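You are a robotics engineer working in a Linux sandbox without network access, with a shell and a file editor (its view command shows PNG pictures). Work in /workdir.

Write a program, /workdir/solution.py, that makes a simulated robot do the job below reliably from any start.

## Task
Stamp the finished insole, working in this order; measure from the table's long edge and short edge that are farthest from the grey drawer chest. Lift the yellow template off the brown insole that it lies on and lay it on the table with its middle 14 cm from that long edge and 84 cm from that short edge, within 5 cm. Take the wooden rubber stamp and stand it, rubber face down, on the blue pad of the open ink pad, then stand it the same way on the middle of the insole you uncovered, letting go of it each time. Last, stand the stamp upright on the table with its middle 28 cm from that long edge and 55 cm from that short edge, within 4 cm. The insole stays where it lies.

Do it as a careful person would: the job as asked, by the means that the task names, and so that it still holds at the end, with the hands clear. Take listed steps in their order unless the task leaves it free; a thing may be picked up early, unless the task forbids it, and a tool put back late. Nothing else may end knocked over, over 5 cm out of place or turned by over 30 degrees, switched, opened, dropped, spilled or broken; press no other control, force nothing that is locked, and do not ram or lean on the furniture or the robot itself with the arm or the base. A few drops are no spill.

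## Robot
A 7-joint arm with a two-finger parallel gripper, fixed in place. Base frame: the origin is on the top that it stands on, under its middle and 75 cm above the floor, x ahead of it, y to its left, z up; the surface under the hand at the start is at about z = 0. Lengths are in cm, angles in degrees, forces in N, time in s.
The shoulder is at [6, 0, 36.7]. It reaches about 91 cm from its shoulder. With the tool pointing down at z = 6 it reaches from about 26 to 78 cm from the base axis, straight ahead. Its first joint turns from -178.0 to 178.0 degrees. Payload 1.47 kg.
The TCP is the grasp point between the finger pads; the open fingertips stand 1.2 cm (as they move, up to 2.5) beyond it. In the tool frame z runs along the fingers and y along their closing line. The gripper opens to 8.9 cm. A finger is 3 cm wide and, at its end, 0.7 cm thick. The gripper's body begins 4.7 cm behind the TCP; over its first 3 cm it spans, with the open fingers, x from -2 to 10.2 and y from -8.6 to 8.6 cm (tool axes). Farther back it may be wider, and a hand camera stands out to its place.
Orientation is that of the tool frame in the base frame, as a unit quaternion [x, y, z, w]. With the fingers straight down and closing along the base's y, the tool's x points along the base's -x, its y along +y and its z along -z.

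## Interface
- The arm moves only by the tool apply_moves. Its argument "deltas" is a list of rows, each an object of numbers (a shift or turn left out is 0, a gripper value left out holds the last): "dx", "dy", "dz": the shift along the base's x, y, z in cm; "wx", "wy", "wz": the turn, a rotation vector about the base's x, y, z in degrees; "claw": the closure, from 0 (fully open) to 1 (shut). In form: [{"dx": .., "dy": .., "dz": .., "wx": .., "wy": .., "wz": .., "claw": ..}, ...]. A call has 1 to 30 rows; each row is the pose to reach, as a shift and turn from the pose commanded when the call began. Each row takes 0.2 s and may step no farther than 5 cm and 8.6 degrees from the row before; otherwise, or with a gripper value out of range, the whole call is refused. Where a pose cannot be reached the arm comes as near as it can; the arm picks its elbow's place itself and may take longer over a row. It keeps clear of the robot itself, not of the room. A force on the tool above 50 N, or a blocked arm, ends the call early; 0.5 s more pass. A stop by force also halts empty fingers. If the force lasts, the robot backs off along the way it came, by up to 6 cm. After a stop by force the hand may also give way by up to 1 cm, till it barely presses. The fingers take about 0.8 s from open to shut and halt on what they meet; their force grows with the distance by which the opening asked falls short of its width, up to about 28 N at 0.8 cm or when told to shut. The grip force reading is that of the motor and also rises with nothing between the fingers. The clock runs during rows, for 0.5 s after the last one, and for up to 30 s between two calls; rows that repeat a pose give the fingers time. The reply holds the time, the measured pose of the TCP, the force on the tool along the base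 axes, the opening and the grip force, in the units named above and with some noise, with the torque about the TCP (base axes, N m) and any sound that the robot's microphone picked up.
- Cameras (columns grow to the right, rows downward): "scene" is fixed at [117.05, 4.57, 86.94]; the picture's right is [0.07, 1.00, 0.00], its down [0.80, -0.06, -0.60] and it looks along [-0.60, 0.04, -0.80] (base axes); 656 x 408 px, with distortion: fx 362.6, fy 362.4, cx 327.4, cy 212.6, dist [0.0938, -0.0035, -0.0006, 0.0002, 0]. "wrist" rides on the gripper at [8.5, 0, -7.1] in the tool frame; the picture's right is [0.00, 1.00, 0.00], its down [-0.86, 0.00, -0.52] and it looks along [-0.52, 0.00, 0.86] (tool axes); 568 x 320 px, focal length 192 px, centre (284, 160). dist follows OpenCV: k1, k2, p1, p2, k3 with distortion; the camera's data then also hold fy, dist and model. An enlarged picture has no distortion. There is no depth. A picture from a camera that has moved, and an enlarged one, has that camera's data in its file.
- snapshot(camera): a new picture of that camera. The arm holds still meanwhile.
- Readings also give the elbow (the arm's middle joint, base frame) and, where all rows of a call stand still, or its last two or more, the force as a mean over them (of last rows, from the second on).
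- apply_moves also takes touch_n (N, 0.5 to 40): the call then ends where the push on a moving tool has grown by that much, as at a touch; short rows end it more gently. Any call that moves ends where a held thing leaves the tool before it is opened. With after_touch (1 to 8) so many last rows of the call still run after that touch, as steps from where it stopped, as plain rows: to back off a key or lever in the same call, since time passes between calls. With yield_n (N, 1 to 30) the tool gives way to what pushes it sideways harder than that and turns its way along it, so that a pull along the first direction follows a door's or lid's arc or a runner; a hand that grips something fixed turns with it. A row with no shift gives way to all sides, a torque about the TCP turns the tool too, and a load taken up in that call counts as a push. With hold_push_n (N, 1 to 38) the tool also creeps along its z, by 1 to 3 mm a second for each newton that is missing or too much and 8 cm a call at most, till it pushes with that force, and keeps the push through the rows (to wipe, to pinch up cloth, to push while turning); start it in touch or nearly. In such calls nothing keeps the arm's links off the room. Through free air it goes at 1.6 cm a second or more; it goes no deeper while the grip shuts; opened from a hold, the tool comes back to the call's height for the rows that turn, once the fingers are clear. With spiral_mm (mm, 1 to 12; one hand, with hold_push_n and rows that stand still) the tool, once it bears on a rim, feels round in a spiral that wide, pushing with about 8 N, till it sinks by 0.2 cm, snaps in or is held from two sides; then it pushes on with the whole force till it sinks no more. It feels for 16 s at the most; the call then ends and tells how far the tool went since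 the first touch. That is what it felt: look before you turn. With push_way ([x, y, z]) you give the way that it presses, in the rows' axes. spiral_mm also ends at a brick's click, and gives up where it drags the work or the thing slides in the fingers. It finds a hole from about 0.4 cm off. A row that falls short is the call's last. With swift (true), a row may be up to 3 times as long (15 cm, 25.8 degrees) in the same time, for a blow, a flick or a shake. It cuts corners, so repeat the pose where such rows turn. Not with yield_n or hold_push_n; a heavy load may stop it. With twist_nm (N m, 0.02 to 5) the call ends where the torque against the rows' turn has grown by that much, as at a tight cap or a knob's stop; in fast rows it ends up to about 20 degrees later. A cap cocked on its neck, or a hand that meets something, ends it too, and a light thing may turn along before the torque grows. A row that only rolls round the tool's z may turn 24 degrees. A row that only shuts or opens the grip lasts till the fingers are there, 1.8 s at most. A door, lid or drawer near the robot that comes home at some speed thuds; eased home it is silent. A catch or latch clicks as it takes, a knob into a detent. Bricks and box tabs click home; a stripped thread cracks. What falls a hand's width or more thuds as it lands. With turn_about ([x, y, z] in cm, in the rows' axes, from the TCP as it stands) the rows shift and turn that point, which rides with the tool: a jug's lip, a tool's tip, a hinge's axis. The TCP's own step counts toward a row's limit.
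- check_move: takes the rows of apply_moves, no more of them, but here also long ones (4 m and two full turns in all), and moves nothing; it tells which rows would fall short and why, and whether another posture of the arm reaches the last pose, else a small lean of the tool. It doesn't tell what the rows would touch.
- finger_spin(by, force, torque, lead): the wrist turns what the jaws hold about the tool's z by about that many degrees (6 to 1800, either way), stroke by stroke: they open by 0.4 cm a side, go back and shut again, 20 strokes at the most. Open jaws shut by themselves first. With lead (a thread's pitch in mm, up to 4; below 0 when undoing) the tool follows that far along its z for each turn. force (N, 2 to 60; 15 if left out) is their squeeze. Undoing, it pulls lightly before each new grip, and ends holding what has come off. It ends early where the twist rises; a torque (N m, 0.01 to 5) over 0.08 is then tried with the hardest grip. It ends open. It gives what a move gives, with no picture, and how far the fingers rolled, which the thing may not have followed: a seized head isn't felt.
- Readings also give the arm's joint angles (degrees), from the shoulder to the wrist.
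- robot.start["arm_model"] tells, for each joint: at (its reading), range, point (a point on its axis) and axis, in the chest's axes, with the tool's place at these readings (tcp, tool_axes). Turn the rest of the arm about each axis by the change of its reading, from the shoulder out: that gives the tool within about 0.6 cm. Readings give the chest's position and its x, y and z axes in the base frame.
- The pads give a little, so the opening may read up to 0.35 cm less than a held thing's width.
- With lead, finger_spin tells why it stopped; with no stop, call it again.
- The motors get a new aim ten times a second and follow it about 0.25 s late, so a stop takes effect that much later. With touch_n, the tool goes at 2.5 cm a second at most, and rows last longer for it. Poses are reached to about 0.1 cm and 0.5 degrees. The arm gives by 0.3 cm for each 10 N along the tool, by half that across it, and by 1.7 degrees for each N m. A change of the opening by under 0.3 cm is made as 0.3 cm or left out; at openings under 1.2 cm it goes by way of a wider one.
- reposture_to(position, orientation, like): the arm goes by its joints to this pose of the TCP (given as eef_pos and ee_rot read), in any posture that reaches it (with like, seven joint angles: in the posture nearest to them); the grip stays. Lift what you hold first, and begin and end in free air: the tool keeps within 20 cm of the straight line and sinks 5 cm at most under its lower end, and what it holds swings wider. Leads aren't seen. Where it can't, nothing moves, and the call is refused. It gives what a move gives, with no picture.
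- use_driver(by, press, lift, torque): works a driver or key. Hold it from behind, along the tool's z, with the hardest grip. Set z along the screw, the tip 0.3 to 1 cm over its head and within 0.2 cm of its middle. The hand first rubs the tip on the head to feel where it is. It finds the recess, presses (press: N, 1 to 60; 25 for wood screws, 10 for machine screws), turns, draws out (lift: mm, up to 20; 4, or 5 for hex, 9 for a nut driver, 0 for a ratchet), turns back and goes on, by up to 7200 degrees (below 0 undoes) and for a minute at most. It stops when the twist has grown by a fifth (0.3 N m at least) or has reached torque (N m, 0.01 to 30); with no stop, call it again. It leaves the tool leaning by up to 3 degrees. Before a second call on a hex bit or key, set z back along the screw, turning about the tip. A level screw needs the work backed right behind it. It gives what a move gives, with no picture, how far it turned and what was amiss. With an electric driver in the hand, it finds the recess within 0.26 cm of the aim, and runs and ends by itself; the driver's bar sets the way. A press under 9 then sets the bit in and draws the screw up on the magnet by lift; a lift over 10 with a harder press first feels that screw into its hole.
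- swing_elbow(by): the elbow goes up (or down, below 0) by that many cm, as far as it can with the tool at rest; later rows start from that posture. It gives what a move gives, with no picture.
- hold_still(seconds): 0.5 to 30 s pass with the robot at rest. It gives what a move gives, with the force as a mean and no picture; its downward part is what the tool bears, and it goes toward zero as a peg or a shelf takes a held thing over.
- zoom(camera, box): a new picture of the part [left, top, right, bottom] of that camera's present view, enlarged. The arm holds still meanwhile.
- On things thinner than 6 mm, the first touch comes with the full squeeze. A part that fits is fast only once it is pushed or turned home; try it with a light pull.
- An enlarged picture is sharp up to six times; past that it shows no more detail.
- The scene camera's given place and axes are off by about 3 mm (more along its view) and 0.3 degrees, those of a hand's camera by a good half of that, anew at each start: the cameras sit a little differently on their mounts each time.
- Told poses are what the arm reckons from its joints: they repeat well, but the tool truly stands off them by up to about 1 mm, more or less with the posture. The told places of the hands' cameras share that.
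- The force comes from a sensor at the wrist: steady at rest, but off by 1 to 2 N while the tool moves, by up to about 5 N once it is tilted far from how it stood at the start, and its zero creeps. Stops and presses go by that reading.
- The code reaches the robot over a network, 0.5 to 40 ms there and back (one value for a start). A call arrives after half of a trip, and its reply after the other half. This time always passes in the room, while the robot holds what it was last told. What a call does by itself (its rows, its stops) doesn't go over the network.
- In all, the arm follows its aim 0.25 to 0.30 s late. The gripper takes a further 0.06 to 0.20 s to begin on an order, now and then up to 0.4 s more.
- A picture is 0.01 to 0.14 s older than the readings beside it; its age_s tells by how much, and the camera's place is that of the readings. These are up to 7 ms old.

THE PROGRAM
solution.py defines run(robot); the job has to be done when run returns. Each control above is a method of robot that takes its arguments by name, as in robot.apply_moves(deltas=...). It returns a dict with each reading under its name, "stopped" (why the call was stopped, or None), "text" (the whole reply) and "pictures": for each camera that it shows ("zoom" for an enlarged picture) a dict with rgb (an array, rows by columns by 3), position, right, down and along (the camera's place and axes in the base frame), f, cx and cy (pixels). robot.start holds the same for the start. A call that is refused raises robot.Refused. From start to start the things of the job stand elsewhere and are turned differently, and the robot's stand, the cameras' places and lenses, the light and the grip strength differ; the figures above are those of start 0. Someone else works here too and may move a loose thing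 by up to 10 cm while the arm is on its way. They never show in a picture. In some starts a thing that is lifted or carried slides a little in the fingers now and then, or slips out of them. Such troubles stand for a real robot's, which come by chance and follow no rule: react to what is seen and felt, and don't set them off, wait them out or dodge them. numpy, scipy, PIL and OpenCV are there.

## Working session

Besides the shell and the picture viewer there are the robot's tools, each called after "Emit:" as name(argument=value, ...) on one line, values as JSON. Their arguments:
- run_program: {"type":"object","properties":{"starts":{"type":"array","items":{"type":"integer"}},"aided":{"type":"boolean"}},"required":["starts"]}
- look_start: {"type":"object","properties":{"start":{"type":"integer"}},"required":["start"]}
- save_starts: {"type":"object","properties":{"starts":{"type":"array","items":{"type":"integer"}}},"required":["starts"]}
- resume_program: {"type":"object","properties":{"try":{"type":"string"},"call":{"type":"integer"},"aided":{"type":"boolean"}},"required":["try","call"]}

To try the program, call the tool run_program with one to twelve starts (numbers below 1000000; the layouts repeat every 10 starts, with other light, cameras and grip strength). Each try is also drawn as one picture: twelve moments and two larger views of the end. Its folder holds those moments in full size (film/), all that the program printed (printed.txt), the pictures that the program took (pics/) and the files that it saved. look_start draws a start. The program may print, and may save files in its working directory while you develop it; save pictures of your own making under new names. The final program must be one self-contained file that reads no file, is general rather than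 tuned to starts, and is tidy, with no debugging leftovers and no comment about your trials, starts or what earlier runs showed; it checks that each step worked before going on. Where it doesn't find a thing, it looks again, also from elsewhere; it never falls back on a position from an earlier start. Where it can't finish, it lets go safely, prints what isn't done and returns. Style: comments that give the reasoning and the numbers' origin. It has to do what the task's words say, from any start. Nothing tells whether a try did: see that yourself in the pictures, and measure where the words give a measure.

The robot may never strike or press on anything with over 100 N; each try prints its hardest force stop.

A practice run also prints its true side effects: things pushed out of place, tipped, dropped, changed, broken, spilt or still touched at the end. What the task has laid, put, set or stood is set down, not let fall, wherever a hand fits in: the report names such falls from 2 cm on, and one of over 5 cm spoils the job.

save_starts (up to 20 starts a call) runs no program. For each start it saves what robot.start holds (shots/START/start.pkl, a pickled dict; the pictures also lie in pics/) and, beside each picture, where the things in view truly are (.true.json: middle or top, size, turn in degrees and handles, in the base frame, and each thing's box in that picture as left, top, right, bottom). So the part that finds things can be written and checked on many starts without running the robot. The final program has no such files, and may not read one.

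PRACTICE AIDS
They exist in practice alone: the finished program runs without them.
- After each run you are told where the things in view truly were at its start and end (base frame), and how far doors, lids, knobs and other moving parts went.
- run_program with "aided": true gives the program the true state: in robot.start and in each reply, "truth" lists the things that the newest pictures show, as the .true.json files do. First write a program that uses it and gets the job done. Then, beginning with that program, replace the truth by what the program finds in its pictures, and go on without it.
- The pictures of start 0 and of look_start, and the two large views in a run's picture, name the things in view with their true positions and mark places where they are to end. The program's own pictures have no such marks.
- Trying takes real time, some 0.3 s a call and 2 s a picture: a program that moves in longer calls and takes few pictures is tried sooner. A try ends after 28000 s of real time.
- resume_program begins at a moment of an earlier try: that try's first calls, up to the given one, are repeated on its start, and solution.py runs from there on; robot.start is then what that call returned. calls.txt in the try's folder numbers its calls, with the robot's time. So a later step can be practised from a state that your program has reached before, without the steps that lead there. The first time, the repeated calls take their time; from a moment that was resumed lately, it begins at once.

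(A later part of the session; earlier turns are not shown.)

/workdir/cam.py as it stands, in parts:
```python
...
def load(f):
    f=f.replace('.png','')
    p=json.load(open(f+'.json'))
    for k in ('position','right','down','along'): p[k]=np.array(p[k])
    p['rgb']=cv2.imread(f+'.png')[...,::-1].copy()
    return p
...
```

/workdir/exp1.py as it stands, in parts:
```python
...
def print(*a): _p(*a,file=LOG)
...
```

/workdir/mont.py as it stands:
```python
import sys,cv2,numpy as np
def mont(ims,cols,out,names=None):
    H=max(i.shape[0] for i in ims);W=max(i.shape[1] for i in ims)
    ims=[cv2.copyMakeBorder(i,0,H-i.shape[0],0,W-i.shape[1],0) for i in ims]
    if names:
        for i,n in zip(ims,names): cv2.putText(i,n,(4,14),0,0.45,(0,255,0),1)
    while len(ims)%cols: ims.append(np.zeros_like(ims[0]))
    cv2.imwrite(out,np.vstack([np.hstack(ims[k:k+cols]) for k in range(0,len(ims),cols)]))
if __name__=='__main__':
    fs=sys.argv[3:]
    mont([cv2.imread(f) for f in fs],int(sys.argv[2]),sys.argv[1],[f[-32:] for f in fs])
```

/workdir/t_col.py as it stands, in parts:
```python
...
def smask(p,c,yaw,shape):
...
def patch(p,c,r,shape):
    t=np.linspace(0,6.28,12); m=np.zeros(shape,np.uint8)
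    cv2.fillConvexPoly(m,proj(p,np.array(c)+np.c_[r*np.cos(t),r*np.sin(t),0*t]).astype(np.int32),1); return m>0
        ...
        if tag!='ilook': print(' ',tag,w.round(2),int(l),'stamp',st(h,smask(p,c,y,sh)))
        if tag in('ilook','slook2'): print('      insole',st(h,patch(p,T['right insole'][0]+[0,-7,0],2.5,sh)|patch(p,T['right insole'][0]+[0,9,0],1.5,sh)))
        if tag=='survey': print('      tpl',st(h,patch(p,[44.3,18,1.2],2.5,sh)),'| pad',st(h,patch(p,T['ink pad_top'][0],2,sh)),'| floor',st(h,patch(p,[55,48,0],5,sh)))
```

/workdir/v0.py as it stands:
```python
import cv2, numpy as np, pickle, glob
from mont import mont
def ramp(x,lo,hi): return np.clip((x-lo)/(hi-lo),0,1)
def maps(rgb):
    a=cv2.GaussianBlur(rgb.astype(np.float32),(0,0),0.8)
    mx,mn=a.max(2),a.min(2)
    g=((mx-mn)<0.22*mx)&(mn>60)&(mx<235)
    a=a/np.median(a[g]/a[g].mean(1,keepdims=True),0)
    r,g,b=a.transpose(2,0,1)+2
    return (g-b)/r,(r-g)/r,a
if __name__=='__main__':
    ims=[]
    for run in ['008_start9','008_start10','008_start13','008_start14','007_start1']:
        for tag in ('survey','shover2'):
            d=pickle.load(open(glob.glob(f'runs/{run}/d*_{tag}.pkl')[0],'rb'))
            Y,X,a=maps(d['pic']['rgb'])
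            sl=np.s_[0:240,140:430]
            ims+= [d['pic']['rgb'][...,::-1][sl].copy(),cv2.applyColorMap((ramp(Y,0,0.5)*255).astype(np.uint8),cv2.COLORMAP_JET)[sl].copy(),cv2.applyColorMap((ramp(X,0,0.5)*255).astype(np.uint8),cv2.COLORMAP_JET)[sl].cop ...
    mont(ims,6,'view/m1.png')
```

View /workdir/view/tpl_flat.png

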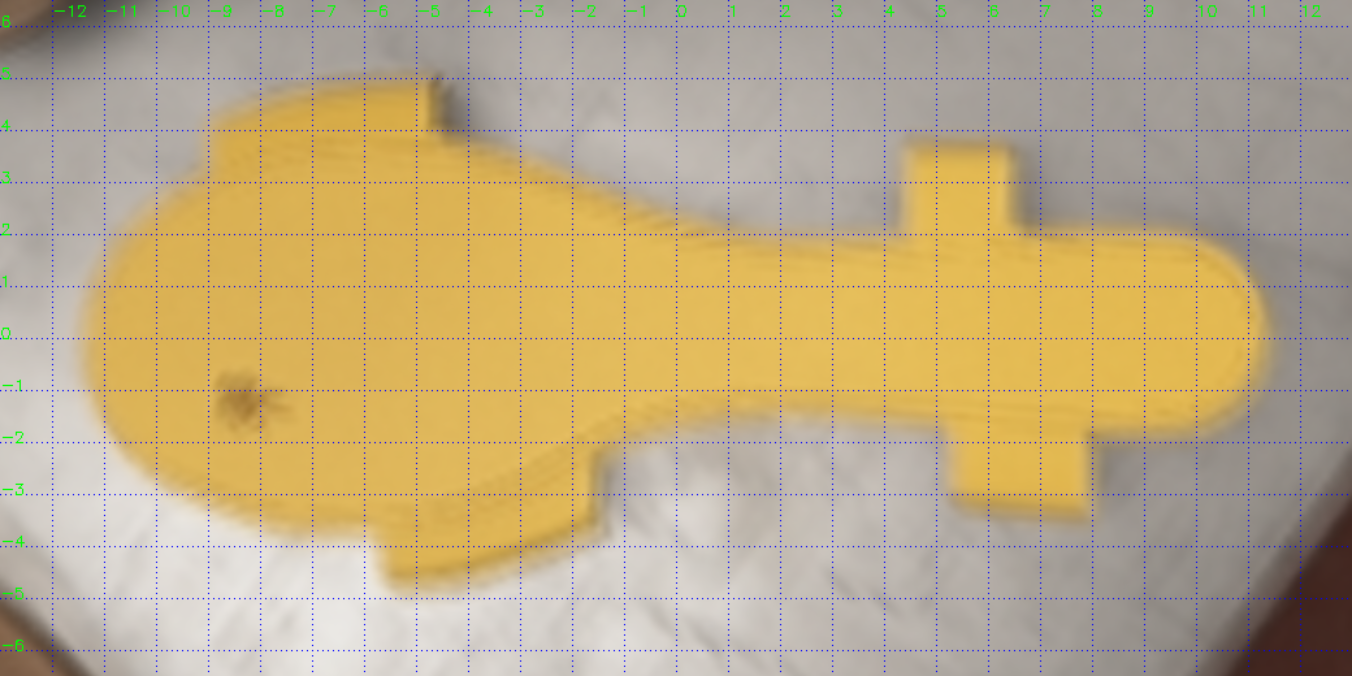

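View /workdir/view/tpl_z.png

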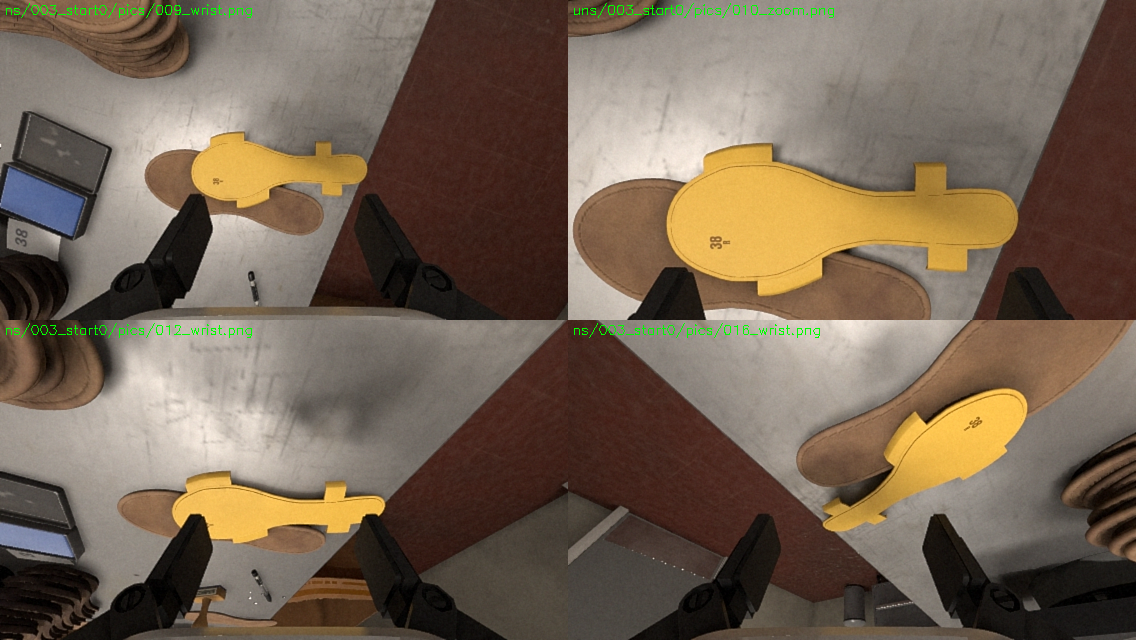

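```bash
mkdir -p /workdir/src; cd /workdir; cat > src/a_vis.py <<'E'
"""Stamp the finished insole.

Everything is measured with the wrist camera.  The things of the job are found by
fitting the outline of a small solid model to their colour in the pictures.  They
are carried low and in short steps, and every step is checked by the jaws' opening
and by a picture.  Lengths are in cm, angles in degrees, forces in N.
"""
import itertools

import cv2
import numpy as np
from scipy import ndimage, optimize
from scipy.spatial.transform import Rotation


class GiveUp(Exception):
    """The job cannot be finished."""


# ---------------------------------------------------------------- geometry

def frame(position=(0, 0, 0), yaw=0.0, pitch=0.0, roll=0.0):
    """A pose as a 4 x 4 matrix: turned about z, then its own y, then its own x."""
    pose = np.eye(4)
    pose[:3, :3] = Rotation.from_euler('ZYX', [yaw, pitch, roll], degrees=True).as_matrix()
    pose[:3, 3] = position
    return pose


def shifted(pose, by):
    pose = pose.copy()
    pose[:3, 3] += by
    return pose


def placed(pose, points):
    return np.asarray(points) @ pose[:3, :3].T + pose[:3, 3]


def heading(vector):
    return np.degrees(np.arctan2(vector[1], vector[0]))


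def direction(angle):
    return np.array([np.cos(np.radians(angle)), np.sin(np.radians(angle)), 0.0])


def wrap(angle, period=360):
    return (angle + period / 2) % period - period / 2


def tilt(pose):
    return np.degrees(np.arccos(np.clip(pose[2, 2], -1, 1)))


def turn_between(a, b):
    """The rotation vector, in the base frame, that turns pose a into pose b."""
    return Rotation.from_matrix(b[:3, :3] @ a[:3, :3].T).as_rotvec(degrees=True)


def box(xs, ys, zs):
    return np.array(list(itertools.product(xs, ys, zs)), float)


def prism(outline, zs):
    return np.array([(x, y, z) for x, y in outline for z in zs], float)


def ramp(value, middle, half_width):
    """A soft threshold, from -1 below to +1 above."""
    return np.clip((value - middle) / half_width, -1, 1)


# ---------------------------------------------------------------- pictures

def finger_reach(opening):
    """How far the fingertips stand beyond the TCP: they swing on links as they close."""
    return np.interp(opening, [2.6, 4.5, 5.8, 7.1, 8.1, 8.9], [2.53, 2.38, 2.18, 1.87, 1.55, 1.24])


class View:
    """A wrist picture, turned into one map per colour: +1 is that colour, -1 is not, 0 is hidden."""

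    def __init__(self, picture, hand, opening):
        self.eye = np.array(picture['position'], float)
        self.axes = np.array([picture[k] for k in ('right', 'down', 'along')], float)
        self.focal = picture['f']
        self.centre = np.array([picture['cx'], picture['cy']], float)
        self.size = np.array(picture['rgb'].shape[1::-1])

        # The bare table is grey and fills much of every picture: it gives the white balance.
        rgb = cv2.GaussianBlur(picture['rgb'].astype(np.float32), (0, 0), 0.8) + 2
        high, low = rgb.max(2), rgb.min(2)
        grey = rgb[(high - low < 0.22 * high) & (low > 50) & (high < 235)]
        if len(grey) > 2000:
            rgb /= np.median(grey / grey.mean(1, keepdims=True), 0)
        r, g, b = rgb.transpose(2, 0, 1)

        # Two ratios that shade leaves alone.  Typical (yellow, red): table (0, 0), leather
        # (0.15, 0.22), wood (0.28, 0.23), template (0.46, 0.17), floor (0.09, 0.42).
        yellow, red = (g - b) / r, (r - g) / r
        template = np.minimum(ramp(yellow - red, 0.15, 0.06), ramp(r, 60, 15))
        not_template = -cv2.dilate(template, np.ones((5, 5), np.uint8))
        brown = np.minimum.reduce([ramp(red, 0.11, 0.04), ramp(r, 25, 8), not_template])
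        wood = np.minimum(ramp(yellow, 0.205, 0.05), brown)
        floor = np.minimum(ramp(red - yellow, 0.19, 0.05), ramp(r, 20, 8))
        blue = np.minimum(ramp((b - r) / b, 0.33, 0.1), ramp(b, 35, 10))
        table = np.minimum(ramp(-np.maximum(abs(red), abs(yellow)), -0.11, 0.04), ramp(g, 50, 10))

        self.clear = 1 - self.cover(self.gripper_pieces(hand, opening)).astype(np.float32)
        self.maps = {name: values * self.clear for name, values in dict(
            template=template, wood=wood, floor=floor, table=table,
            leather=np.minimum(brown, -floor),
            blue=blue * (wood < 0)).items()}     # the stamp may hide a part of the pad

    @staticmethod
    def gripper_pieces(hand, opening):
        """The parts of the gripper that stand in the picture, a little oversize."""
        half, tip = opening / 2, finger_reach(opening)
        pieces = [box([-2, 3.7], [-6, 6], [-4.6, -4.3])]
        for side in (-1, 1):
            pad = box([-1.6, 1.6], [side * (half - 0.1), side * (half + 1.0)], [tip + 0.1, tip - 4.2])
            link = box([-1.9, 1.9], [side * (half + 0.2), side * (half + 2.3)], [tip - 3.2, tip - 4.8])
            knuckle = box([-1.9, 1.9], [side * 1.5, side * (half + 5)], [-4.6])
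            pieces += [pad, np.vstack([link, knuckle])]
        return [placed(hand, piece) for piece in pieces]

    def project(self, points):
        """Picture coordinates (a pixel's middle is at +0.5); what lies behind lands far outside."""
        local = (points - self.eye) @ self.axes.T
        return local[..., :2] / np.maximum(local[..., 2:], 0.5) * self.focal + self.centre

    def on_plane(self, pixels, height):
        """Where the rays through these pixels meet a level plane."""
        pixels = np.asarray(pixels, float)
        rays = (pixels - self.centre) / self.focal @ self.axes[:2] + self.axes[2]
        return self.eye + rays * (height - self.eye[2]) / np.minimum(rays[..., 2:], -0.05)

    def sample(self, values, points):
        """A map's values where the points appear; 0 outside the picture."""
        col, row = np.moveaxis(self.project(points) - 0.5, -1, 0)
        return ndimage.map_coordinates(values, [row, col], order=1)

    def cover(self, pieces):
        mask = np.zeros(self.size[::-1], np.uint8)
        for piece in pieces:
            fill(mask, self.project(piece), 1)
        return mask


def fill(mask, pixels, value):
    """Paint the convex hull of some picture points, placed to 1/16 pixel."""
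    corners = (np.clip(pixels, -5000, 5000) * 16 - 8).astype(np.int32)
    cv2.fillConvexPoly(mask, cv2.convexHull(corners), value, shift=4)


# ---------------------------------------------------------------- things

class Thing:
    """A rigid thing: convex pieces in its own frame, whose origin is the middle of its underside.

    The pieces in `plain` have the thing's colour for sure; those in `printed` may have it or not.
    `rests` lists the (pitch, roll) in which it can lie.
    """

    def __init__(self, name, colour, plain, printed=(), rests=((0, 0),), base=0.0):
        self.name, self.colour, self.rests, self.base = name, colour, rests, base
        self.pieces = [*printed, *plain]
        self.printed = len(printed)
        self.points = np.vstack(self.pieces)
        self.cuts = np.cumsum([len(piece) for piece in self.pieces])[:-1]
        self.middle = (self.points.min(0) + self.points.max(0)) / 2
        self.radius = np.linalg.norm(self.points - self.middle, axis=1).max()
        self.pose = None

    def centre(self, pose=None):
        return placed(self.pose if pose is None else pose, self.middle)

    def lowest(self, pose):
        return placed(pose, self.points)[:, 2].min()

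    def resting(self, pose, place, height):
        """The pose, shifted so that the middle is over the place and the lowest point at the height."""
        return shifted(pose, [*(place[:2] - self.centre(pose)[:2]), height - self.lowest(pose)])

    def gap(self, a, b):
        """The farthest that any of its points lies apart between two poses."""
        return np.linalg.norm(placed(a, self.points) - placed(b, self.points), axis=1).max()

    def fit(self, views, pose, slack=1.0):
        """Move the model from this pose till its outline fits in all views; gives (pose, match)."""
        windows = [w for w in (Window(self, view, pose, 1.5 + slack) for view in views) if w.seen > 0.3]
        if not windows:
            return pose, 0.0
        pivot = self.centre(pose)

        def moved(step):
            # Turns are counted by how far they move the rim, so that all six steps are in cm.
            turn = np.eye(4)
            turn[:3, :3] = Rotation.from_rotvec(step[3:] / self.radius).as_matrix()
            return shifted(turn @ shifted(pose, -pivot), pivot + step[:3])

        def cost(step):
            # What the pictures leave open stays as it was guessed.
            trial = moved(step)
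            return 0.002 * step @ step / slack ** 2 - np.mean([w.gain(trial) for w in windows])

        step = np.zeros(6)
        for stride in (slack, -0.5 * slack, 0.2):
            step = optimize.minimize(cost, step, method='Nelder-Mead', options=dict(
                initial_simplex=step + np.vstack([np.zeros(6), stride * np.eye(6)]),
                maxfev=220, xatol=0.02, fatol=1e-3)).x
        return moved(step), min(w.match(moved(step)) for w in windows)

    def search(self, views, within):
        """Try every way of resting on every patch of the thing's colour; gives (pose, match)."""
        guesses = []
        for view in views:
            count, _, stats, centres = cv2.connectedComponentsWithStats(
                (view.maps[self.colour] > 0).astype(np.uint8))
            for area, pixel in zip(stats[1:count, cv2.CC_STAT_AREA], centres[1:count]):
                place = view.on_plane(pixel + 0.5, self.base + self.middle[2])
                radius = np.sqrt(area / np.pi) * ((place - view.eye) @ view.axes[2]) / view.focal
                if within(place) and 0.2 < radius / self.radius < 1.0:
                    guesses += self.guesses(views, view, pixel + 0.5)
        guesses.sort(key=lambda guess: -guess[0])
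        fits = [self.fit(views, pose) for _, pose in guesses[:5]]
        return max(fits, key=lambda fit: fit[1], default=(None, 0.0))

    def guesses(self, views, view, pixel):
        """For each way of resting, the yaw that suits a patch best, as (gain, pose)."""
        found = []
        for pitch, roll in self.rests:
            poses = []
            for yaw in range(0, 360, 15):
                pose = self.resting(frame(yaw=yaw, pitch=pitch, roll=roll), np.zeros(2), self.base)
                bulk = placed(pose, self.points).mean(0)
                poses.append(shifted(pose, view.on_plane(pixel, bulk[2]) - bulk))
            windows = [Window(self, other, poses[0], self.radius) for other in views]
            gains = [sum(w.gain(pose) for w in windows if w.seen > 0.3) for pose in poses]
            found.append((max(gains), poses[np.argmax(gains)]))
        return found


class Window:
    """The part of a view around a thing, rescaled so that the thing is about 130 pixels long."""

    def __init__(self, thing, view, pose, margin):
        self.thing, self.view = thing, view
        pixels = view.project(placed(pose, thing.points))
        per_cm = view.focal / max((thing.centre(pose) - view.eye) @ view.axes[2], 5)
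        self.scale = 65 / (thing.radius * per_cm)
        self.corner = np.maximum(pixels.min(0) - margin * per_cm, -view.size)
        far = np.minimum(pixels.max(0) + margin * per_cm, 2 * view.size)
        size = np.clip((far - self.corner) * self.scale, 1, 600).astype(int)
        warp = np.c_[np.eye(2) * self.scale, (0.5 - self.corner) * self.scale - 0.5]
        values = cv2.warpAffine(view.maps[thing.colour], warp, tuple(size))
        self.hits, self.misses = np.maximum(values, 0), np.maximum(-values, 0)
        inside = self.draw(pose) > 0
        self.area = max(inside.sum(), 1)
        self.seen = (values[inside] != 0).sum() / self.area

    def draw(self, pose):
        pixels = (self.view.project(placed(pose, self.thing.points)) - self.corner) * self.scale
        mask = np.zeros(self.hits.shape, np.uint8)
        for k, piece in enumerate(np.split(pixels, self.thing.cuts)):
            fill(mask, piece, 1 if k < self.thing.printed else 3)
        return mask

    def counts(self, mask):
        """The colour inside the outline, and the lack of it on the plain pieces."""
        return [cv2.sumElems(cv2.copyTo(values, part))[0]
                for values, part in ((self.hits, mask), (self.misses, mask & 2))]

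    def gain(self, pose):
        hits, misses = self.counts(self.draw(pose))
        return (hits - misses) / self.area

    def match(self, pose):
        """Overlap over union of model and colour, the colour taken from a band round the model."""
        mask = self.draw(pose)
        hits, misses = self.counts(mask)
        around, _ = self.counts(cv2.dilate(mask, np.ones((25, 25), np.uint8)))
        return hits / max(around + misses, 0.15 * self.area)


def make_template():
    """A plate with the shape of a foot that stands on four bent lugs; x runs from toe to heel."""
    plate = [
        [(-11.45, 0), (-11, 1.5), (-10, 2.6), (-8, 3.6), (-6, 3.95), (-4, 3.7), (-0.5, 2.3),
         (-0.5, -1.7), (-4, -3.3), (-6, -3.75), (-8, -3.55), (-10, -2.8), (-11, -1.7)],
        [(-0.5, 2.3), (1.5, 1.95), (1.5, -1.4), (-0.5, -1.7)],
        [(1.5, 1.95), (9.5, 2.05), (10.7, 1.5), (11.35, 0.1), (10.8, -1.3), (9.5, -1.85), (1.5, -1.4)]]
    lugs = [                                    # the root at the plate, and the foot
        ([(-9, 3), (-4.8, 3.5)], [(-9.1, 4.15), (-7, 4.9), (-4.8, 5)]),
        ([(-5.7, -3.3), (-1.6, -2)], [(-5.7, -4.8), (-4.2, -4.65), (-1.6, -3.7)]),
        ([(4.4, 1.9), (6.45, 1.9)], [(4.4, 3.75), (6.45, 3.75)]),
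        ([(5.25, -1.5), (7.9, -1.7)], [(5.3, -3.25), (7.9, -3.5)])]
    return Thing('template', 'template',
                 [prism(part, (0.9, 1.15)) for part in plate]
                 + [np.vstack([prism(root, [1.1]), prism(foot, (0, 0.95))]) for root, foot in lugs])


def make_stamp():
    """A block with a turned handle; x runs along the block, and one of its long sides bears a label."""
    circle = np.array([direction(a)[:2] for a in range(0, 360, 36)])
    rings = [prism(circle * radius, [z]) for z, radius in
             ((2.0, 0.9), (3.2, 0.6), (4.6, 0.7), (5.9, 1.3), (6.9, 1.4), (7.7, 0.9))]
    handle = [np.vstack(rings[0:2]), np.vstack(rings[1:3]), np.vstack(rings[2:])]
    wood = [box(xs, [-1.37, 1.37], zs) for xs, zs in
            (([-3.05, 3.05], [1.8, 2]), ([-3.05, -2.5], [0.35, 2]), ([2.5, 3.05], [0.35, 2]))]
    whole_block = box([-3.05, 3.05], [-1.37, 1.37], [0, 2])
    # Upright, on a long side, or on one end of the block with the knob on the table.
    return Thing('stamp', 'wood', wood + handle, [whole_block], rests=((0, 0), (0, 90), (110, 0)))


def make_pad():
    """The blue felt alone, which lies 1.4 cm above the table in its case."""
    return Thing('ink pad', 'blue', [box([-4.8, 4.8], [-2.9, 2.9], [0])], base=1.4)
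E
cat > dv.py <<'E'
import sys,glob,pickle,time,importlib.util,numpy as np,cv2
from mont import mont
exec(open('/workdir/src/a_vis.py').read())
def loadv(f):
    d=pickle.load(open(f,'rb')); H=np.eye(4); H[:3,:3]=Rotation.from_quat(d['q']).as_matrix(); H[:3,3]=d['p']
    v=View(d['pic'],H,d['w']); v.rgb=d['pic']['rgb']; v.T=d['T']; v.H=H; v.f=f; return v
def get(run,tag):
    g=glob.glob(f'{run}/d*_{tag}.pkl'); return loadv(g[0]) if g else None
def overlay(v,things=(),s=1):
    im=cv2.resize(v.rgb[...,::-1],None,fx=s,fy=s,interpolation=cv2.INTER_CUBIC)
    def out(m,c):
        cs,_=cv2.findContours(m,cv2.RETR_LIST,cv2.CHAIN_APPROX_NONE); cv2.drawContours(im,cs,-1,c,1)
    out(cv2.resize((v.clear==0).astype(np.uint8),None,fx=s,fy=s),(255,0,255))
    for th,pose in things:
        m=np.zeros(im.shape[:2],np.uint8)
        for p in th.pieces: fill(m,v.project(placed(pose,p))*s,1)
        out(m,(0,255,0))
    return im
RUNS=sorted(glob.glob('runs/00[678]_start*'))
E
python3 - <<'E'
from dv import *
ims=[]
for tag in('survey','tgrip','theld','sheld0','thover','scarry1'):
    v=get('runs/008_start9',tag); ims.append(overlay(v))
mont(ims,3,'view/m1.png')
E
```

```text
(no output)
```

View /workdir/view/m1.png

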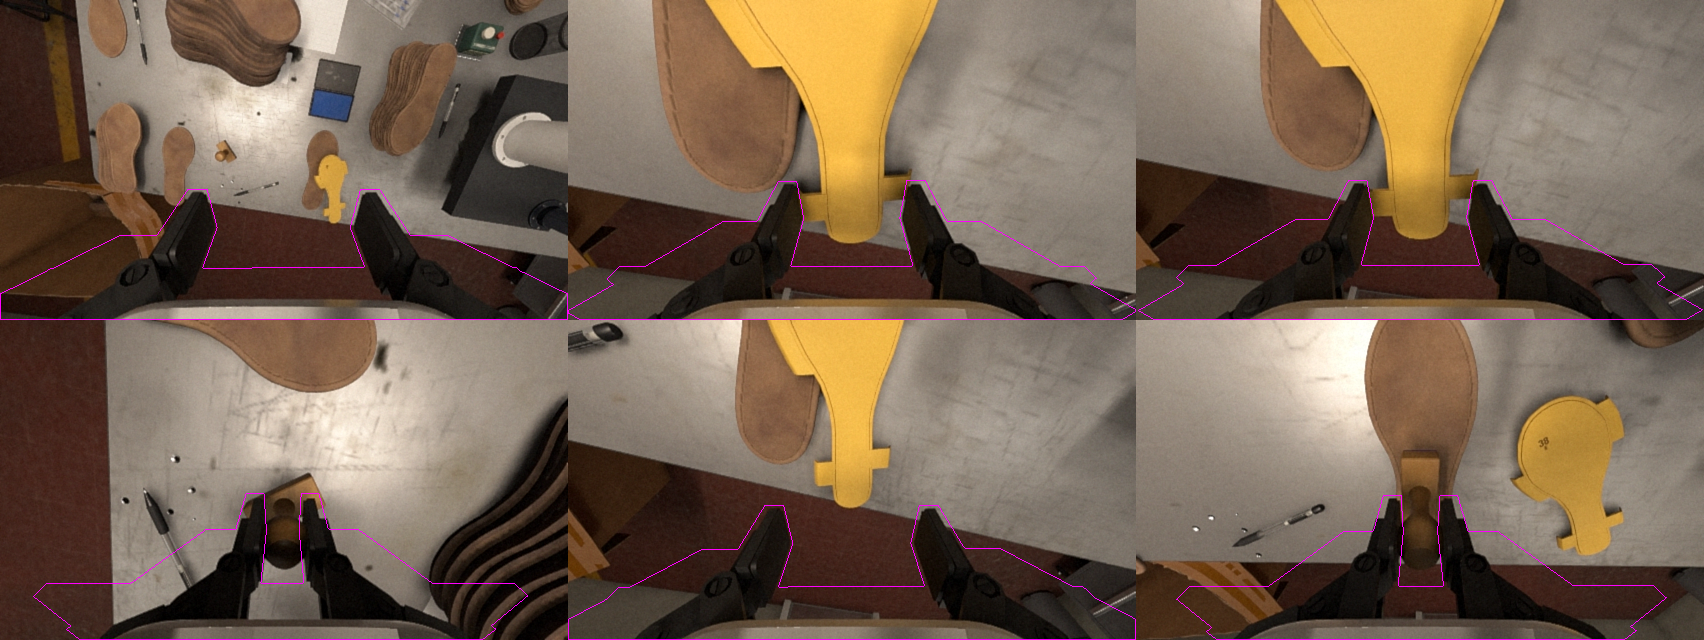

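```bash
cd /workdir; python3 - <<'E'
s=open('src/a_vis.py').read()
a=s.index("        pieces = [box([-2, 3.7]"); b=s.index("        return [placed(hand, piece)")
s=s[:a]+'''        pieces = [box([-2, 3.7], [-5, 5], [-5.6, -5.4])]
        for side in (-1, 1):
            pad = box([-1.55, 1.55], [side * (half - 0.1), side * (half + 0.9)], [tip + 0.1, tip - 4.2])
            link = box([-1.4, 1.4], [side * (half + 0.2), side * (half + 1.7)], [tip - 3.6])
            knuckle = box([-1.4, 1.4], [side * (half - 0.3), side * (half + 3.8)], [tip - 8])
            pieces += [pad, np.vstack([link, knuckle])]
'''+s[b:]
open('src/a_vis.py','w').write(s)
E
cat > t_fit.py <<'E'
from dv import *
tp,st,pd=make_template(),make_stamp(),make_pad()
ok=lambda p: 10<p[0]<100 and -50<p[1]<36
def err(th,pose,T,per,off=0):
    c=th.centre(pose); e=c-T[0]
    return '%5.2f %5.2f %5.2f yaw%4.0f'%(*e,wrap(heading(pose[:,0])-T[1]-off,per))
def rp(pose): 
    y,p,r=Rotation.from_matrix(pose[:3,:3]).as_euler('ZYX',degrees=True); return 'p%3.0f r%3.0f'%(p,r)
for run in RUNS:
    vs=[v for v in (get(run,t) for t in('survey','survey2','survey3')) if v]
    T=vs[0].T; out=[]
    for th,k,per,off in((tp,'right marking template',360,180),(st,'rubber stamp',180,0),(pd,'ink pad_top',180,0)):
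        t=time.time(); pose,m=th.search(vs,ok)
        out.append('%s %s m%.2f %.0fs'%(err(th,pose,T[k],per,off),rp(pose),m,time.time()-t) if pose is not None else 'none')
    print(run[5:].ljust(12),' | '.join(out),flush=True)
E
python3 - <<'E'
from dv import *
ims=[]
for tag in('survey','tgrip','sheld0'):
    v=get('runs/008_start9',tag); ims.append(overlay(v))
mont(ims,3,'view/m1.png')
E
python3 t_fit.py
```

```text
006_start3    0.32  0.05 -0.29 yaw   0 p  2 r -8 m0.97 0s |  0.27  0.38 -1.14 yaw   5 p-10 r  3 m0.81 1s |  0.80  0.35  3.18 yaw   0 p -3 r -1 m0.98 0s
007_start0    0.28 -0.00 -0.08 yaw   1 p  2 r -6 m0.97 0s |  0.39  0.85 -2.30 yaw  -5 p -1 r -8 m0.79 1s |  0.38  0.64  3.00 yaw   1 p  9 r  3 m0.97 0s
007_start1    0.08 -0.54 -0.38 yaw   0 p  3 r -7 m0.98 0s |  0.44  0.25 -4.32 yaw   7 p  2 r -9 m0.65 1s |  0.74 -0.14  3.34 yaw  -0 p -0 r -2 m0.97 0s
007_start2   -0.25 -0.46 -0.03 yaw  -0 p  2 r -6 m0.97 0s |  0.26  0.28 -5.16 yaw   1 p-11 r  4 m0.68 1s |  0.39 -0.12  3.23 yaw   0 p  1 r -2 m0.97 0s
007_start4    0.03 -0.16  0.06 yaw   0 p  1 r -5 m0.98 0s |  0.75  0.35 -2.90 yaw   8 p -6 r  4 m0.67 1s |  0.75  0.27  2.70 yaw   2 p  5 r 10 m0.99 0s
007_start5    0.27 -0.26  0.01 yaw  -0 p  2 r -5 m0.98 0s |  1.09  0.18 -3.47 yaw  -2 p  0 r -4 m0.69 1s |  0.79 -0.11  2.22 yaw   0 p  5 r -4 m0.95 0s
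007_start6    0.30 -0.42 -0.32 yaw  -0 p  1 r -4 m0.96 0s |  0.53  0.10 -2.83 yaw  -6 p-14 r -3 m0.80 1s |  0.82 -0.08  3.10 yaw  -0 p  1 r -2 m0.97 0s
008_start10   0.38 -0.08 -0.05 yaw  -0 p  1 r -8 m0.89 2s |  0.21  0.30 -0.51 yaw   1 p -3 r -3 m0.60 2s |  0.32  0.20  0.67 yaw  -0 p  5 r  1 m0.87 1s
008_start11   0.20  0.09 -0.02 yaw  -0 p  1 r -7 m0.89 2s |  0.18  0.31 -0.69 yaw   7 p -2 r -2 m0.42 2s |  0.40  0.28  0.79 yaw  -1 p  5 r -2 m0.89 1s
008_start12   0.10 -0.28  0.01 yaw  -0 p  1 r -6 m0.87 2s |  0.13 -0.15 -0.68 yaw   3 p  1 r  1 m0.46 2s |  0.17 -0.15  0.77 yaw  -1 p -4 r  2 m0.88 1s
008_start13  -0.17 -0.30 -0.32 yaw   0 p  1 r -7 m0.89 1s |  0.04 -0.16 -0.22 yaw   3 p -5 r  4 m0.77 1s |  0.12 -0.35  0.55 yaw  -1 p -5 r  2 m0.89 1s
008_start14   0.05  0.04 -0.19 yaw  -0 p  1 r -6 m0.93 1s |  0.40  0.16 -0.92 yaw   3 p -2 r -1 m0.33 2s |  0.24  0.27  0.45 yaw   2 p  2 r  9 m0.88 1s
008_start15   0.06 -0.34 -0.25 yaw  -0 p  2 r -5 m0.85 2s |  0.14 -0.31 -0.65 yaw  -3 p  0 r -1 m0.41 3s |  0.30 -0.22  0.72 yaw  -1 p  6 r -2 m0.88 1s
008_start5    0.13 -0.15 -0.05 yaw   0 p  2 r -7 m0.96 1s |  0.25  0.05 -0.28 yaw  -0 p  0 r  0 m0.51 3s |  0.47 -0.06  0.63 yaw   1 p  5 r -1 m0.88 1s
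008_start7    0.23 -0.28 -0.75 yaw  -0 p  2 r -8 m0.66 2s |  0.38  0.22 -1.35 yaw  -5 p -0 r -3 m0.45 3s |  0.44 -0.14  0.01 yaw  -1 p  6 r -2 m0.88 1s
008_start8    0.36 -0.08 -0.03 yaw   0 p  1 r -7 m0.94 2s |  0.34  0.17 -0.12 yaw  -2 p -7 r  2 m0.67 3s |  0.35  0.15  0.73 yaw  -0 p  5 r -6 m0.88 1s
008_start9    0.01 -0.00 -0.32 yaw   0 p  1 r -7 m0.73 2s | -0.08  0.06 -0.75 yaw   1 p -2 r -5 m0.68 3s |  0.13  0.10  0.43 yaw  -1 p  5 r -2 m0.90 1s
```

View /workdir/view/m1.png

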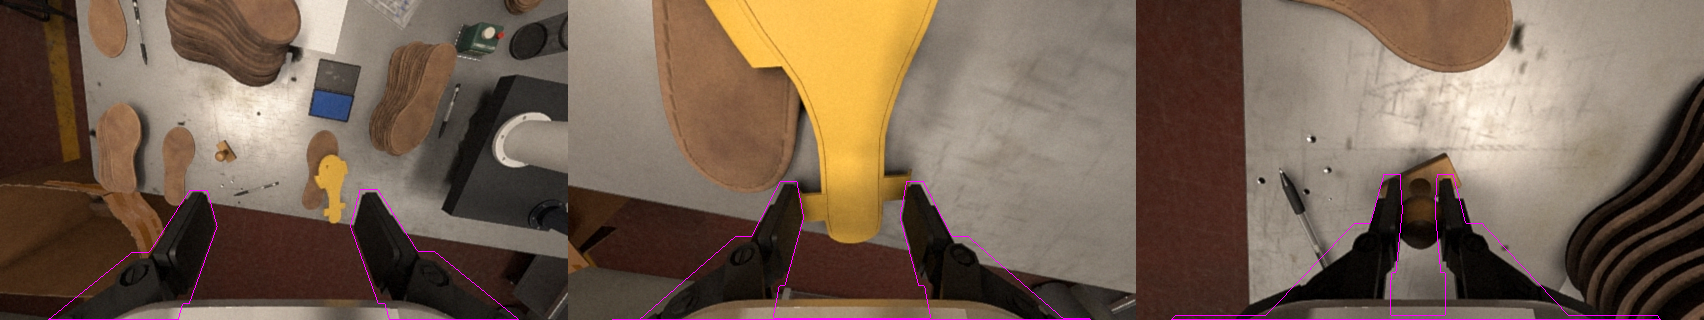

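```bash
cd /workdir; cat > t_wood.py <<'E'
from dv import *
st=make_stamp()
ims=[]
for run,tags in (('008_start14',('survey','survey2','survey3','slook0','shover0','shover2')),('008_start11',('survey','survey2','survey3','slook0','shover0','sheld2')),('007_start1',('survey','slook0','shover0','shover1','sheld1','shover2'))):
  row=[[],[]]
  for t in tags:
    v=get('runs/'+run,t); c,y,_=v.T['rubber stamp']; pose=frame(c-[0,0,3.85],y)
    px=v.project(c); r=int(6.0*v.focal/((c-v.eye)@v.axes[2]))
    M=np.array([[140/r,0,140-(px[0]-.5)*140/r],[0,140/r,140-(px[1]-.5)*140/r]])
    a=cv2.warpAffine(v.rgb[...,::-1],M,(280,280),flags=cv2.INTER_CUBIC)
    b=cv2.warpAffine(((v.maps['wood']+1)*127).astype(np.uint8),M,(280,280)); b=cv2.cvtColor(b,cv2.COLOR_GRAY2BGR)
    m=np.zeros((280,280),np.uint8)
    for p in st.pieces: fill(m,(v.project(placed(pose,p))-px)*140/r+140,1)
    cs,_=cv2.findContours(m,cv2.RETR_LIST,cv2.CHAIN_APPROX_NONE); cv2.drawContours(b,cs,-1,(0,0,255),1)
    row[0].append(a); row[1].append(b)
  ims+=row[0]+row[1]
mont([cv2.resize(i,(220,220)) for i in ims],6,'view/m1.png')
E
python3 t_wood.py
```

```text
(no output)
```

View /workdir/view/m1.png

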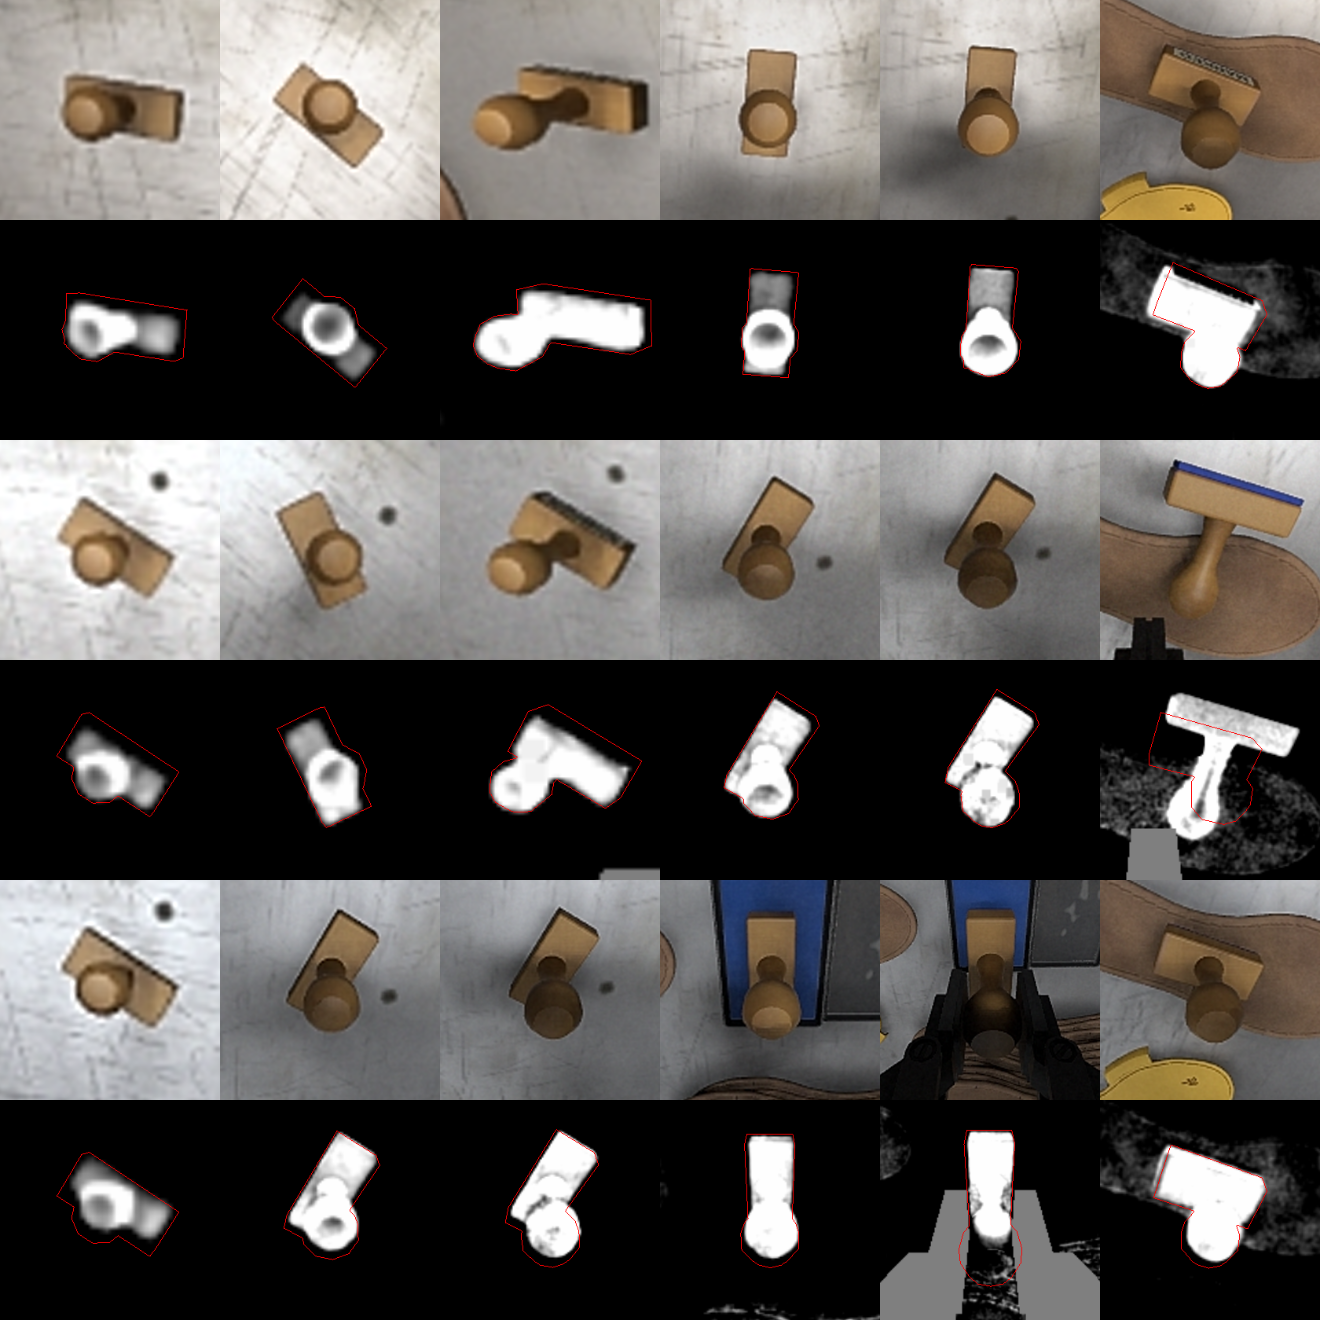

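```bash
cd /workdir; cat > t_sc.py <<'E'
from dv import *
from v0 import maps
from t_col import smask,patch
W=np.zeros((100,100)); L=np.zeros((100,100)); 
for run in RUNS:
    ws=[];ls=[];ts=[]
    for t in('survey','survey2','slook0','shover0','shover1','shover2','slook2','ilook'):
        g=glob.glob(f'{run}/d*_{t}.pkl')
        if not g: continue
        d=pickle.load(open(g[0],'rb')); p=d['pic']; T=d['T']; Y,X,a=maps(p['rgb']); sh=Y.shape
        for k in('position','right','down','along'): p[k]=np.array(p[k])
        c,y,tl=T['rubber stamp']
        if t!='ilook' and tl<6 and T['right marking template'][0][0]<40 or t[-1]=='0' or t[:6]=='survey':
            m=smask(p,c,y,sh)&(a[...,0]>30)
            if m.sum(): h=np.histogram2d(Y[m],X[m],100,[[0,.5],[0,.5]])[0]/m.sum(); W+=h; ws.append(np.c_[Y[m],X[m]][np.random.randint(0,m.sum(),300)])
        if t in('ilook','slook2','shover2') and T['right marking template'][0][0]<40:
            m=(patch(p,T['right insole'][0]+[0,-7,0],3,sh)|patch(p,T['right insole'][0]+[0,9,0],1.5,sh))&(Y<0.24)&(a[...,0]>50)
            if m.sum(): L+=np.histogram2d(Y[m],X[m],100,[[0,.5],[0,.5]])[0]/m.sum(); ls.append(np.c_[Y[m],X[m]][np.random.randint(0,m.sum(),300)])
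    if ls:
        w=np.vstack(ws); l=np.vstack(ls)
        print(run[5:].ljust(12),*['k%.1f wood %.3f %.3f lea %.3f %.3f |'%(k,*np.percentile(w@[1,-k],[5,50]),*np.percentile(l@[1,-k],[50,97])) for k in(0,0.5,0.8)])
im=np.stack([L/L.max(),0*L,W/W.max()],-1)**0.4*255
im=cv2.resize(im.astype(np.uint8)[::-1],None,fx=6,fy=6,interpolation=0)
for k in range(0,600,60): im[k,::3]=200; im[::3,k]=200
cv2.imwrite('view/m1.png',im)
E
python3 t_sc.py
```

```text
006_start3   k0.0 wood 0.172 0.273 lea 0.168 0.190 | k0.5 wood 0.088 0.160 lea 0.067 0.094 | k0.8 wood 0.033 0.091 lea 0.005 0.036 |
007_start1   k0.0 wood 0.170 0.266 lea 0.160 0.183 | k0.5 wood 0.084 0.147 lea 0.055 0.079 | k0.8 wood 0.023 0.075 lea -0.007 0.018 |
007_start2   k0.0 wood 0.008 0.263 lea 0.168 0.191 | k0.5 wood 0.002 0.145 lea 0.064 0.089 | k0.8 wood -0.002 0.077 lea 0.002 0.030 |
007_start4   k0.0 wood 0.194 0.272 lea 0.168 0.186 | k0.5 wood 0.111 0.157 lea 0.068 0.088 | k0.8 wood 0.058 0.087 lea 0.007 0.030 |
007_start6   k0.0 wood 0.207 0.266 lea 0.166 0.182 | k0.5 wood 0.108 0.150 lea 0.063 0.078 | k0.8 wood 0.044 0.082 lea 0.001 0.017 |
008_start11  k0.0 wood 0.198 0.247 lea 0.161 0.182 | k0.5 wood 0.102 0.136 lea 0.056 0.079 | k0.8 wood 0.037 0.072 lea -0.007 0.019 |
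008_start12  k0.0 wood 0.195 0.262 lea 0.163 0.182 | k0.5 wood 0.108 0.148 lea 0.060 0.080 | k0.8 wood 0.045 0.084 lea -0.002 0.018 |
008_start13  k0.0 wood 0.207 0.268 lea 0.164 0.183 | k0.5 wood 0.113 0.159 lea 0.063 0.080 | k0.8 wood 0.050 0.092 lea 0.002 0.019 |
008_start14  k0.0 wood 0.190 0.267 lea 0.165 0.183 | k0.5 wood 0.105 0.147 lea 0.060 0.078 | k0.8 wood 0.049 0.080 lea -0.003 0.016 |
008_start8   k0.0 wood 0.208 0.263 lea 0.162 0.184 | k0.5 wood 0.104 0.148 lea 0.058 0.083 | k0.8 wood 0.039 0.081 lea -0.004 0.024 |
008_start9   k0.0 wood 0.207 0.268 lea 0.166 0.194 | k0.5 wood 0.110 0.153 lea 0.060 0.089 | k0.8 wood 0.047 0.084 lea -0.005 0.027 |
```

View /workdir/view/m1.png

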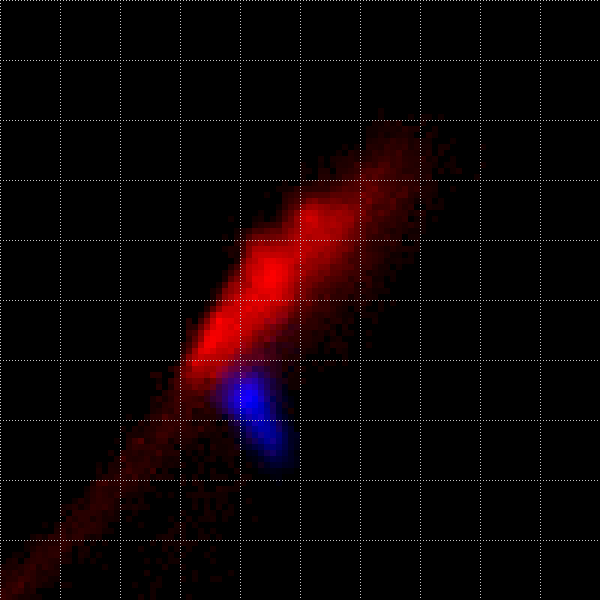

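```bash
cd /workdir; python3 - <<'E'
s=open('src/a_vis.py').read()
a=s.index("        # Two ratios that shade"); b=s.index("    @staticmethod\n    def gripper_pieces")
s=s[:a]+'''        # Two ratios that shade leaves alone.  Typical (yellow, red): table (0, 0), leather
        # (0.165, 0.21), wood (0.27, 0.22), template (0.46, 0.17), floor (0.09, 0.42).  Glare draws
        # a colour straight toward (0, 0).  The thresholds lie half way between neighbours.
        yellow, red = (g - b) / r, (r - g) / r
        lit = np.clip((high - 14) / 16, 0, 1)    # in the dark the ratios are mere grain
        template = np.minimum(ramp(yellow - red, 0.15, 0.06), ramp(r, 60, 15))
        not_template = -cv2.dilate(template, np.ones((5, 5), np.uint8))
        brown = np.minimum(ramp(red, 0.1, 0.04), not_template)
        wood = np.minimum(ramp(yellow - 0.8 * red, 0.043, 0.025), brown) * lit
        floor = ramp(red - yellow, 0.17, 0.05) * lit
        blue = np.minimum(ramp((b - r) / b, 0.4, 0.1), ramp(b, 35, 10))
        table = np.minimum(ramp(-np.maximum(abs(red), abs(yellow)), -0.11, 0.04), ramp(g, 50, 10))

        self.clear = 1 - self.cover(self.gripper_pieces(hand, opening)).astype(np.float32)
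        self.maps = {name: values * self.clear for name, values in dict(
            template=template, wood=wood, floor=floor, table=table,
            leather=np.minimum(brown, -floor),
            blue=blue * (wood < 0)).items()}     # the stamp may hide a part of the pad

'''+s[b:]
open('src/a_vis.py','w').write(s)
E
python3 t_wood.py; python3 t_fit.py | cut -c1-12,58-170
```

```text
006_start3   | -0.06 -0.00  0.16 yaw   2 p -6 r  4 m0.94 1s |  0.58  0.33  2.15 yaw  -0 p  2 r  1 m0.98 0s
007_start0   |  0.15  0.38 -0.89 yaw  -5 p  0 r -7 m0.92 1s |  0.28  0.43  1.87 yaw   0 p  7 r  2 m0.98 0s
007_start1   | -0.01 -0.41 -0.96 yaw   1 p -0 r -7 m0.89 1s |  0.56 -0.17  2.64 yaw   0 p -0 r -2 m0.98 0s
007_start2   | -0.22 -0.13 -2.88 yaw  -0 p-11 r  4 m0.88 1s |  0.16 -0.17  2.24 yaw  -0 p  1 r -2 m0.98 0s
007_start4   |  0.43  0.19 -1.42 yaw   4 p -3 r  4 m0.90 1s |  0.44  0.18  1.54 yaw   2 p  6 r 12 m0.99 0s
007_start5   |  0.52 -0.06 -1.38 yaw  -1 p  1 r -3 m0.93 1s |  0.79 -0.02  2.29 yaw   0 p  2 r -3 m0.97 0s
007_start6   |  0.21 -0.12 -1.51 yaw  -4 p-10 r -3 m0.88 1s |  0.66 -0.12  2.35 yaw  -0 p  1 r -1 m0.98 0s
008_start10  |  0.19  0.12 -0.37 yaw   1 p -2 r -3 m0.69 2s |  0.29  0.15  0.53 yaw  -1 p  4 r  1 m0.89 1s
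008_start11  |  0.09  0.19 -0.41 yaw   1 p -1 r -0 m0.75 3s |  0.34  0.34  0.68 yaw  -0 p  4 r -2 m0.91 1s
008_start12  |  0.08 -0.20 -0.39 yaw   1 p  2 r  1 m0.75 1s |  0.09 -0.15  0.52 yaw  -1 p  4 r -2 m0.90 0s
008_start13  | -0.02 -0.22 -0.13 yaw   1 p -2 r  2 m0.93 1s |  0.06 -0.27  0.44 yaw  -1 p  4 r -2 m0.91 1s
008_start14  |  0.18  0.05 -0.34 yaw   2 p -0 r  1 m0.75 1s |  0.15  0.21  0.25 yaw   2 p  2 r  7 m0.91 0s
008_start15  |  0.03 -0.37 -0.35 yaw  -2 p  1 r -0 m0.80 1s |  0.28 -0.27  0.56 yaw  -1 p  4 r -1 m0.91 0s
008_start5   |  0.19 -0.02 -0.05 yaw  -0 p  0 r  0 m0.86 1s |  0.44  0.03  0.49 yaw   1 p  5 r -3 m0.90 0s
008_start7   |  0.33  0.13 -1.00 yaw  -6 p  0 r -3 m0.70 3s |  0.35 -0.12 -0.09 yaw  -0 p  4 r -2 m0.92 1s
008_start8   |  0.30  0.12 -0.05 yaw   1 p -4 r  1 m0.81 3s |  0.28  0.12  0.53 yaw  -1 p  4 r -4 m0.90 1s
008_start9   | -0.13 -0.03 -0.55 yaw   1 p -1 r -2 m0.84 3s |  0.02  0.15  0.27 yaw  -0 p  3 r -0 m0.94 0s
```

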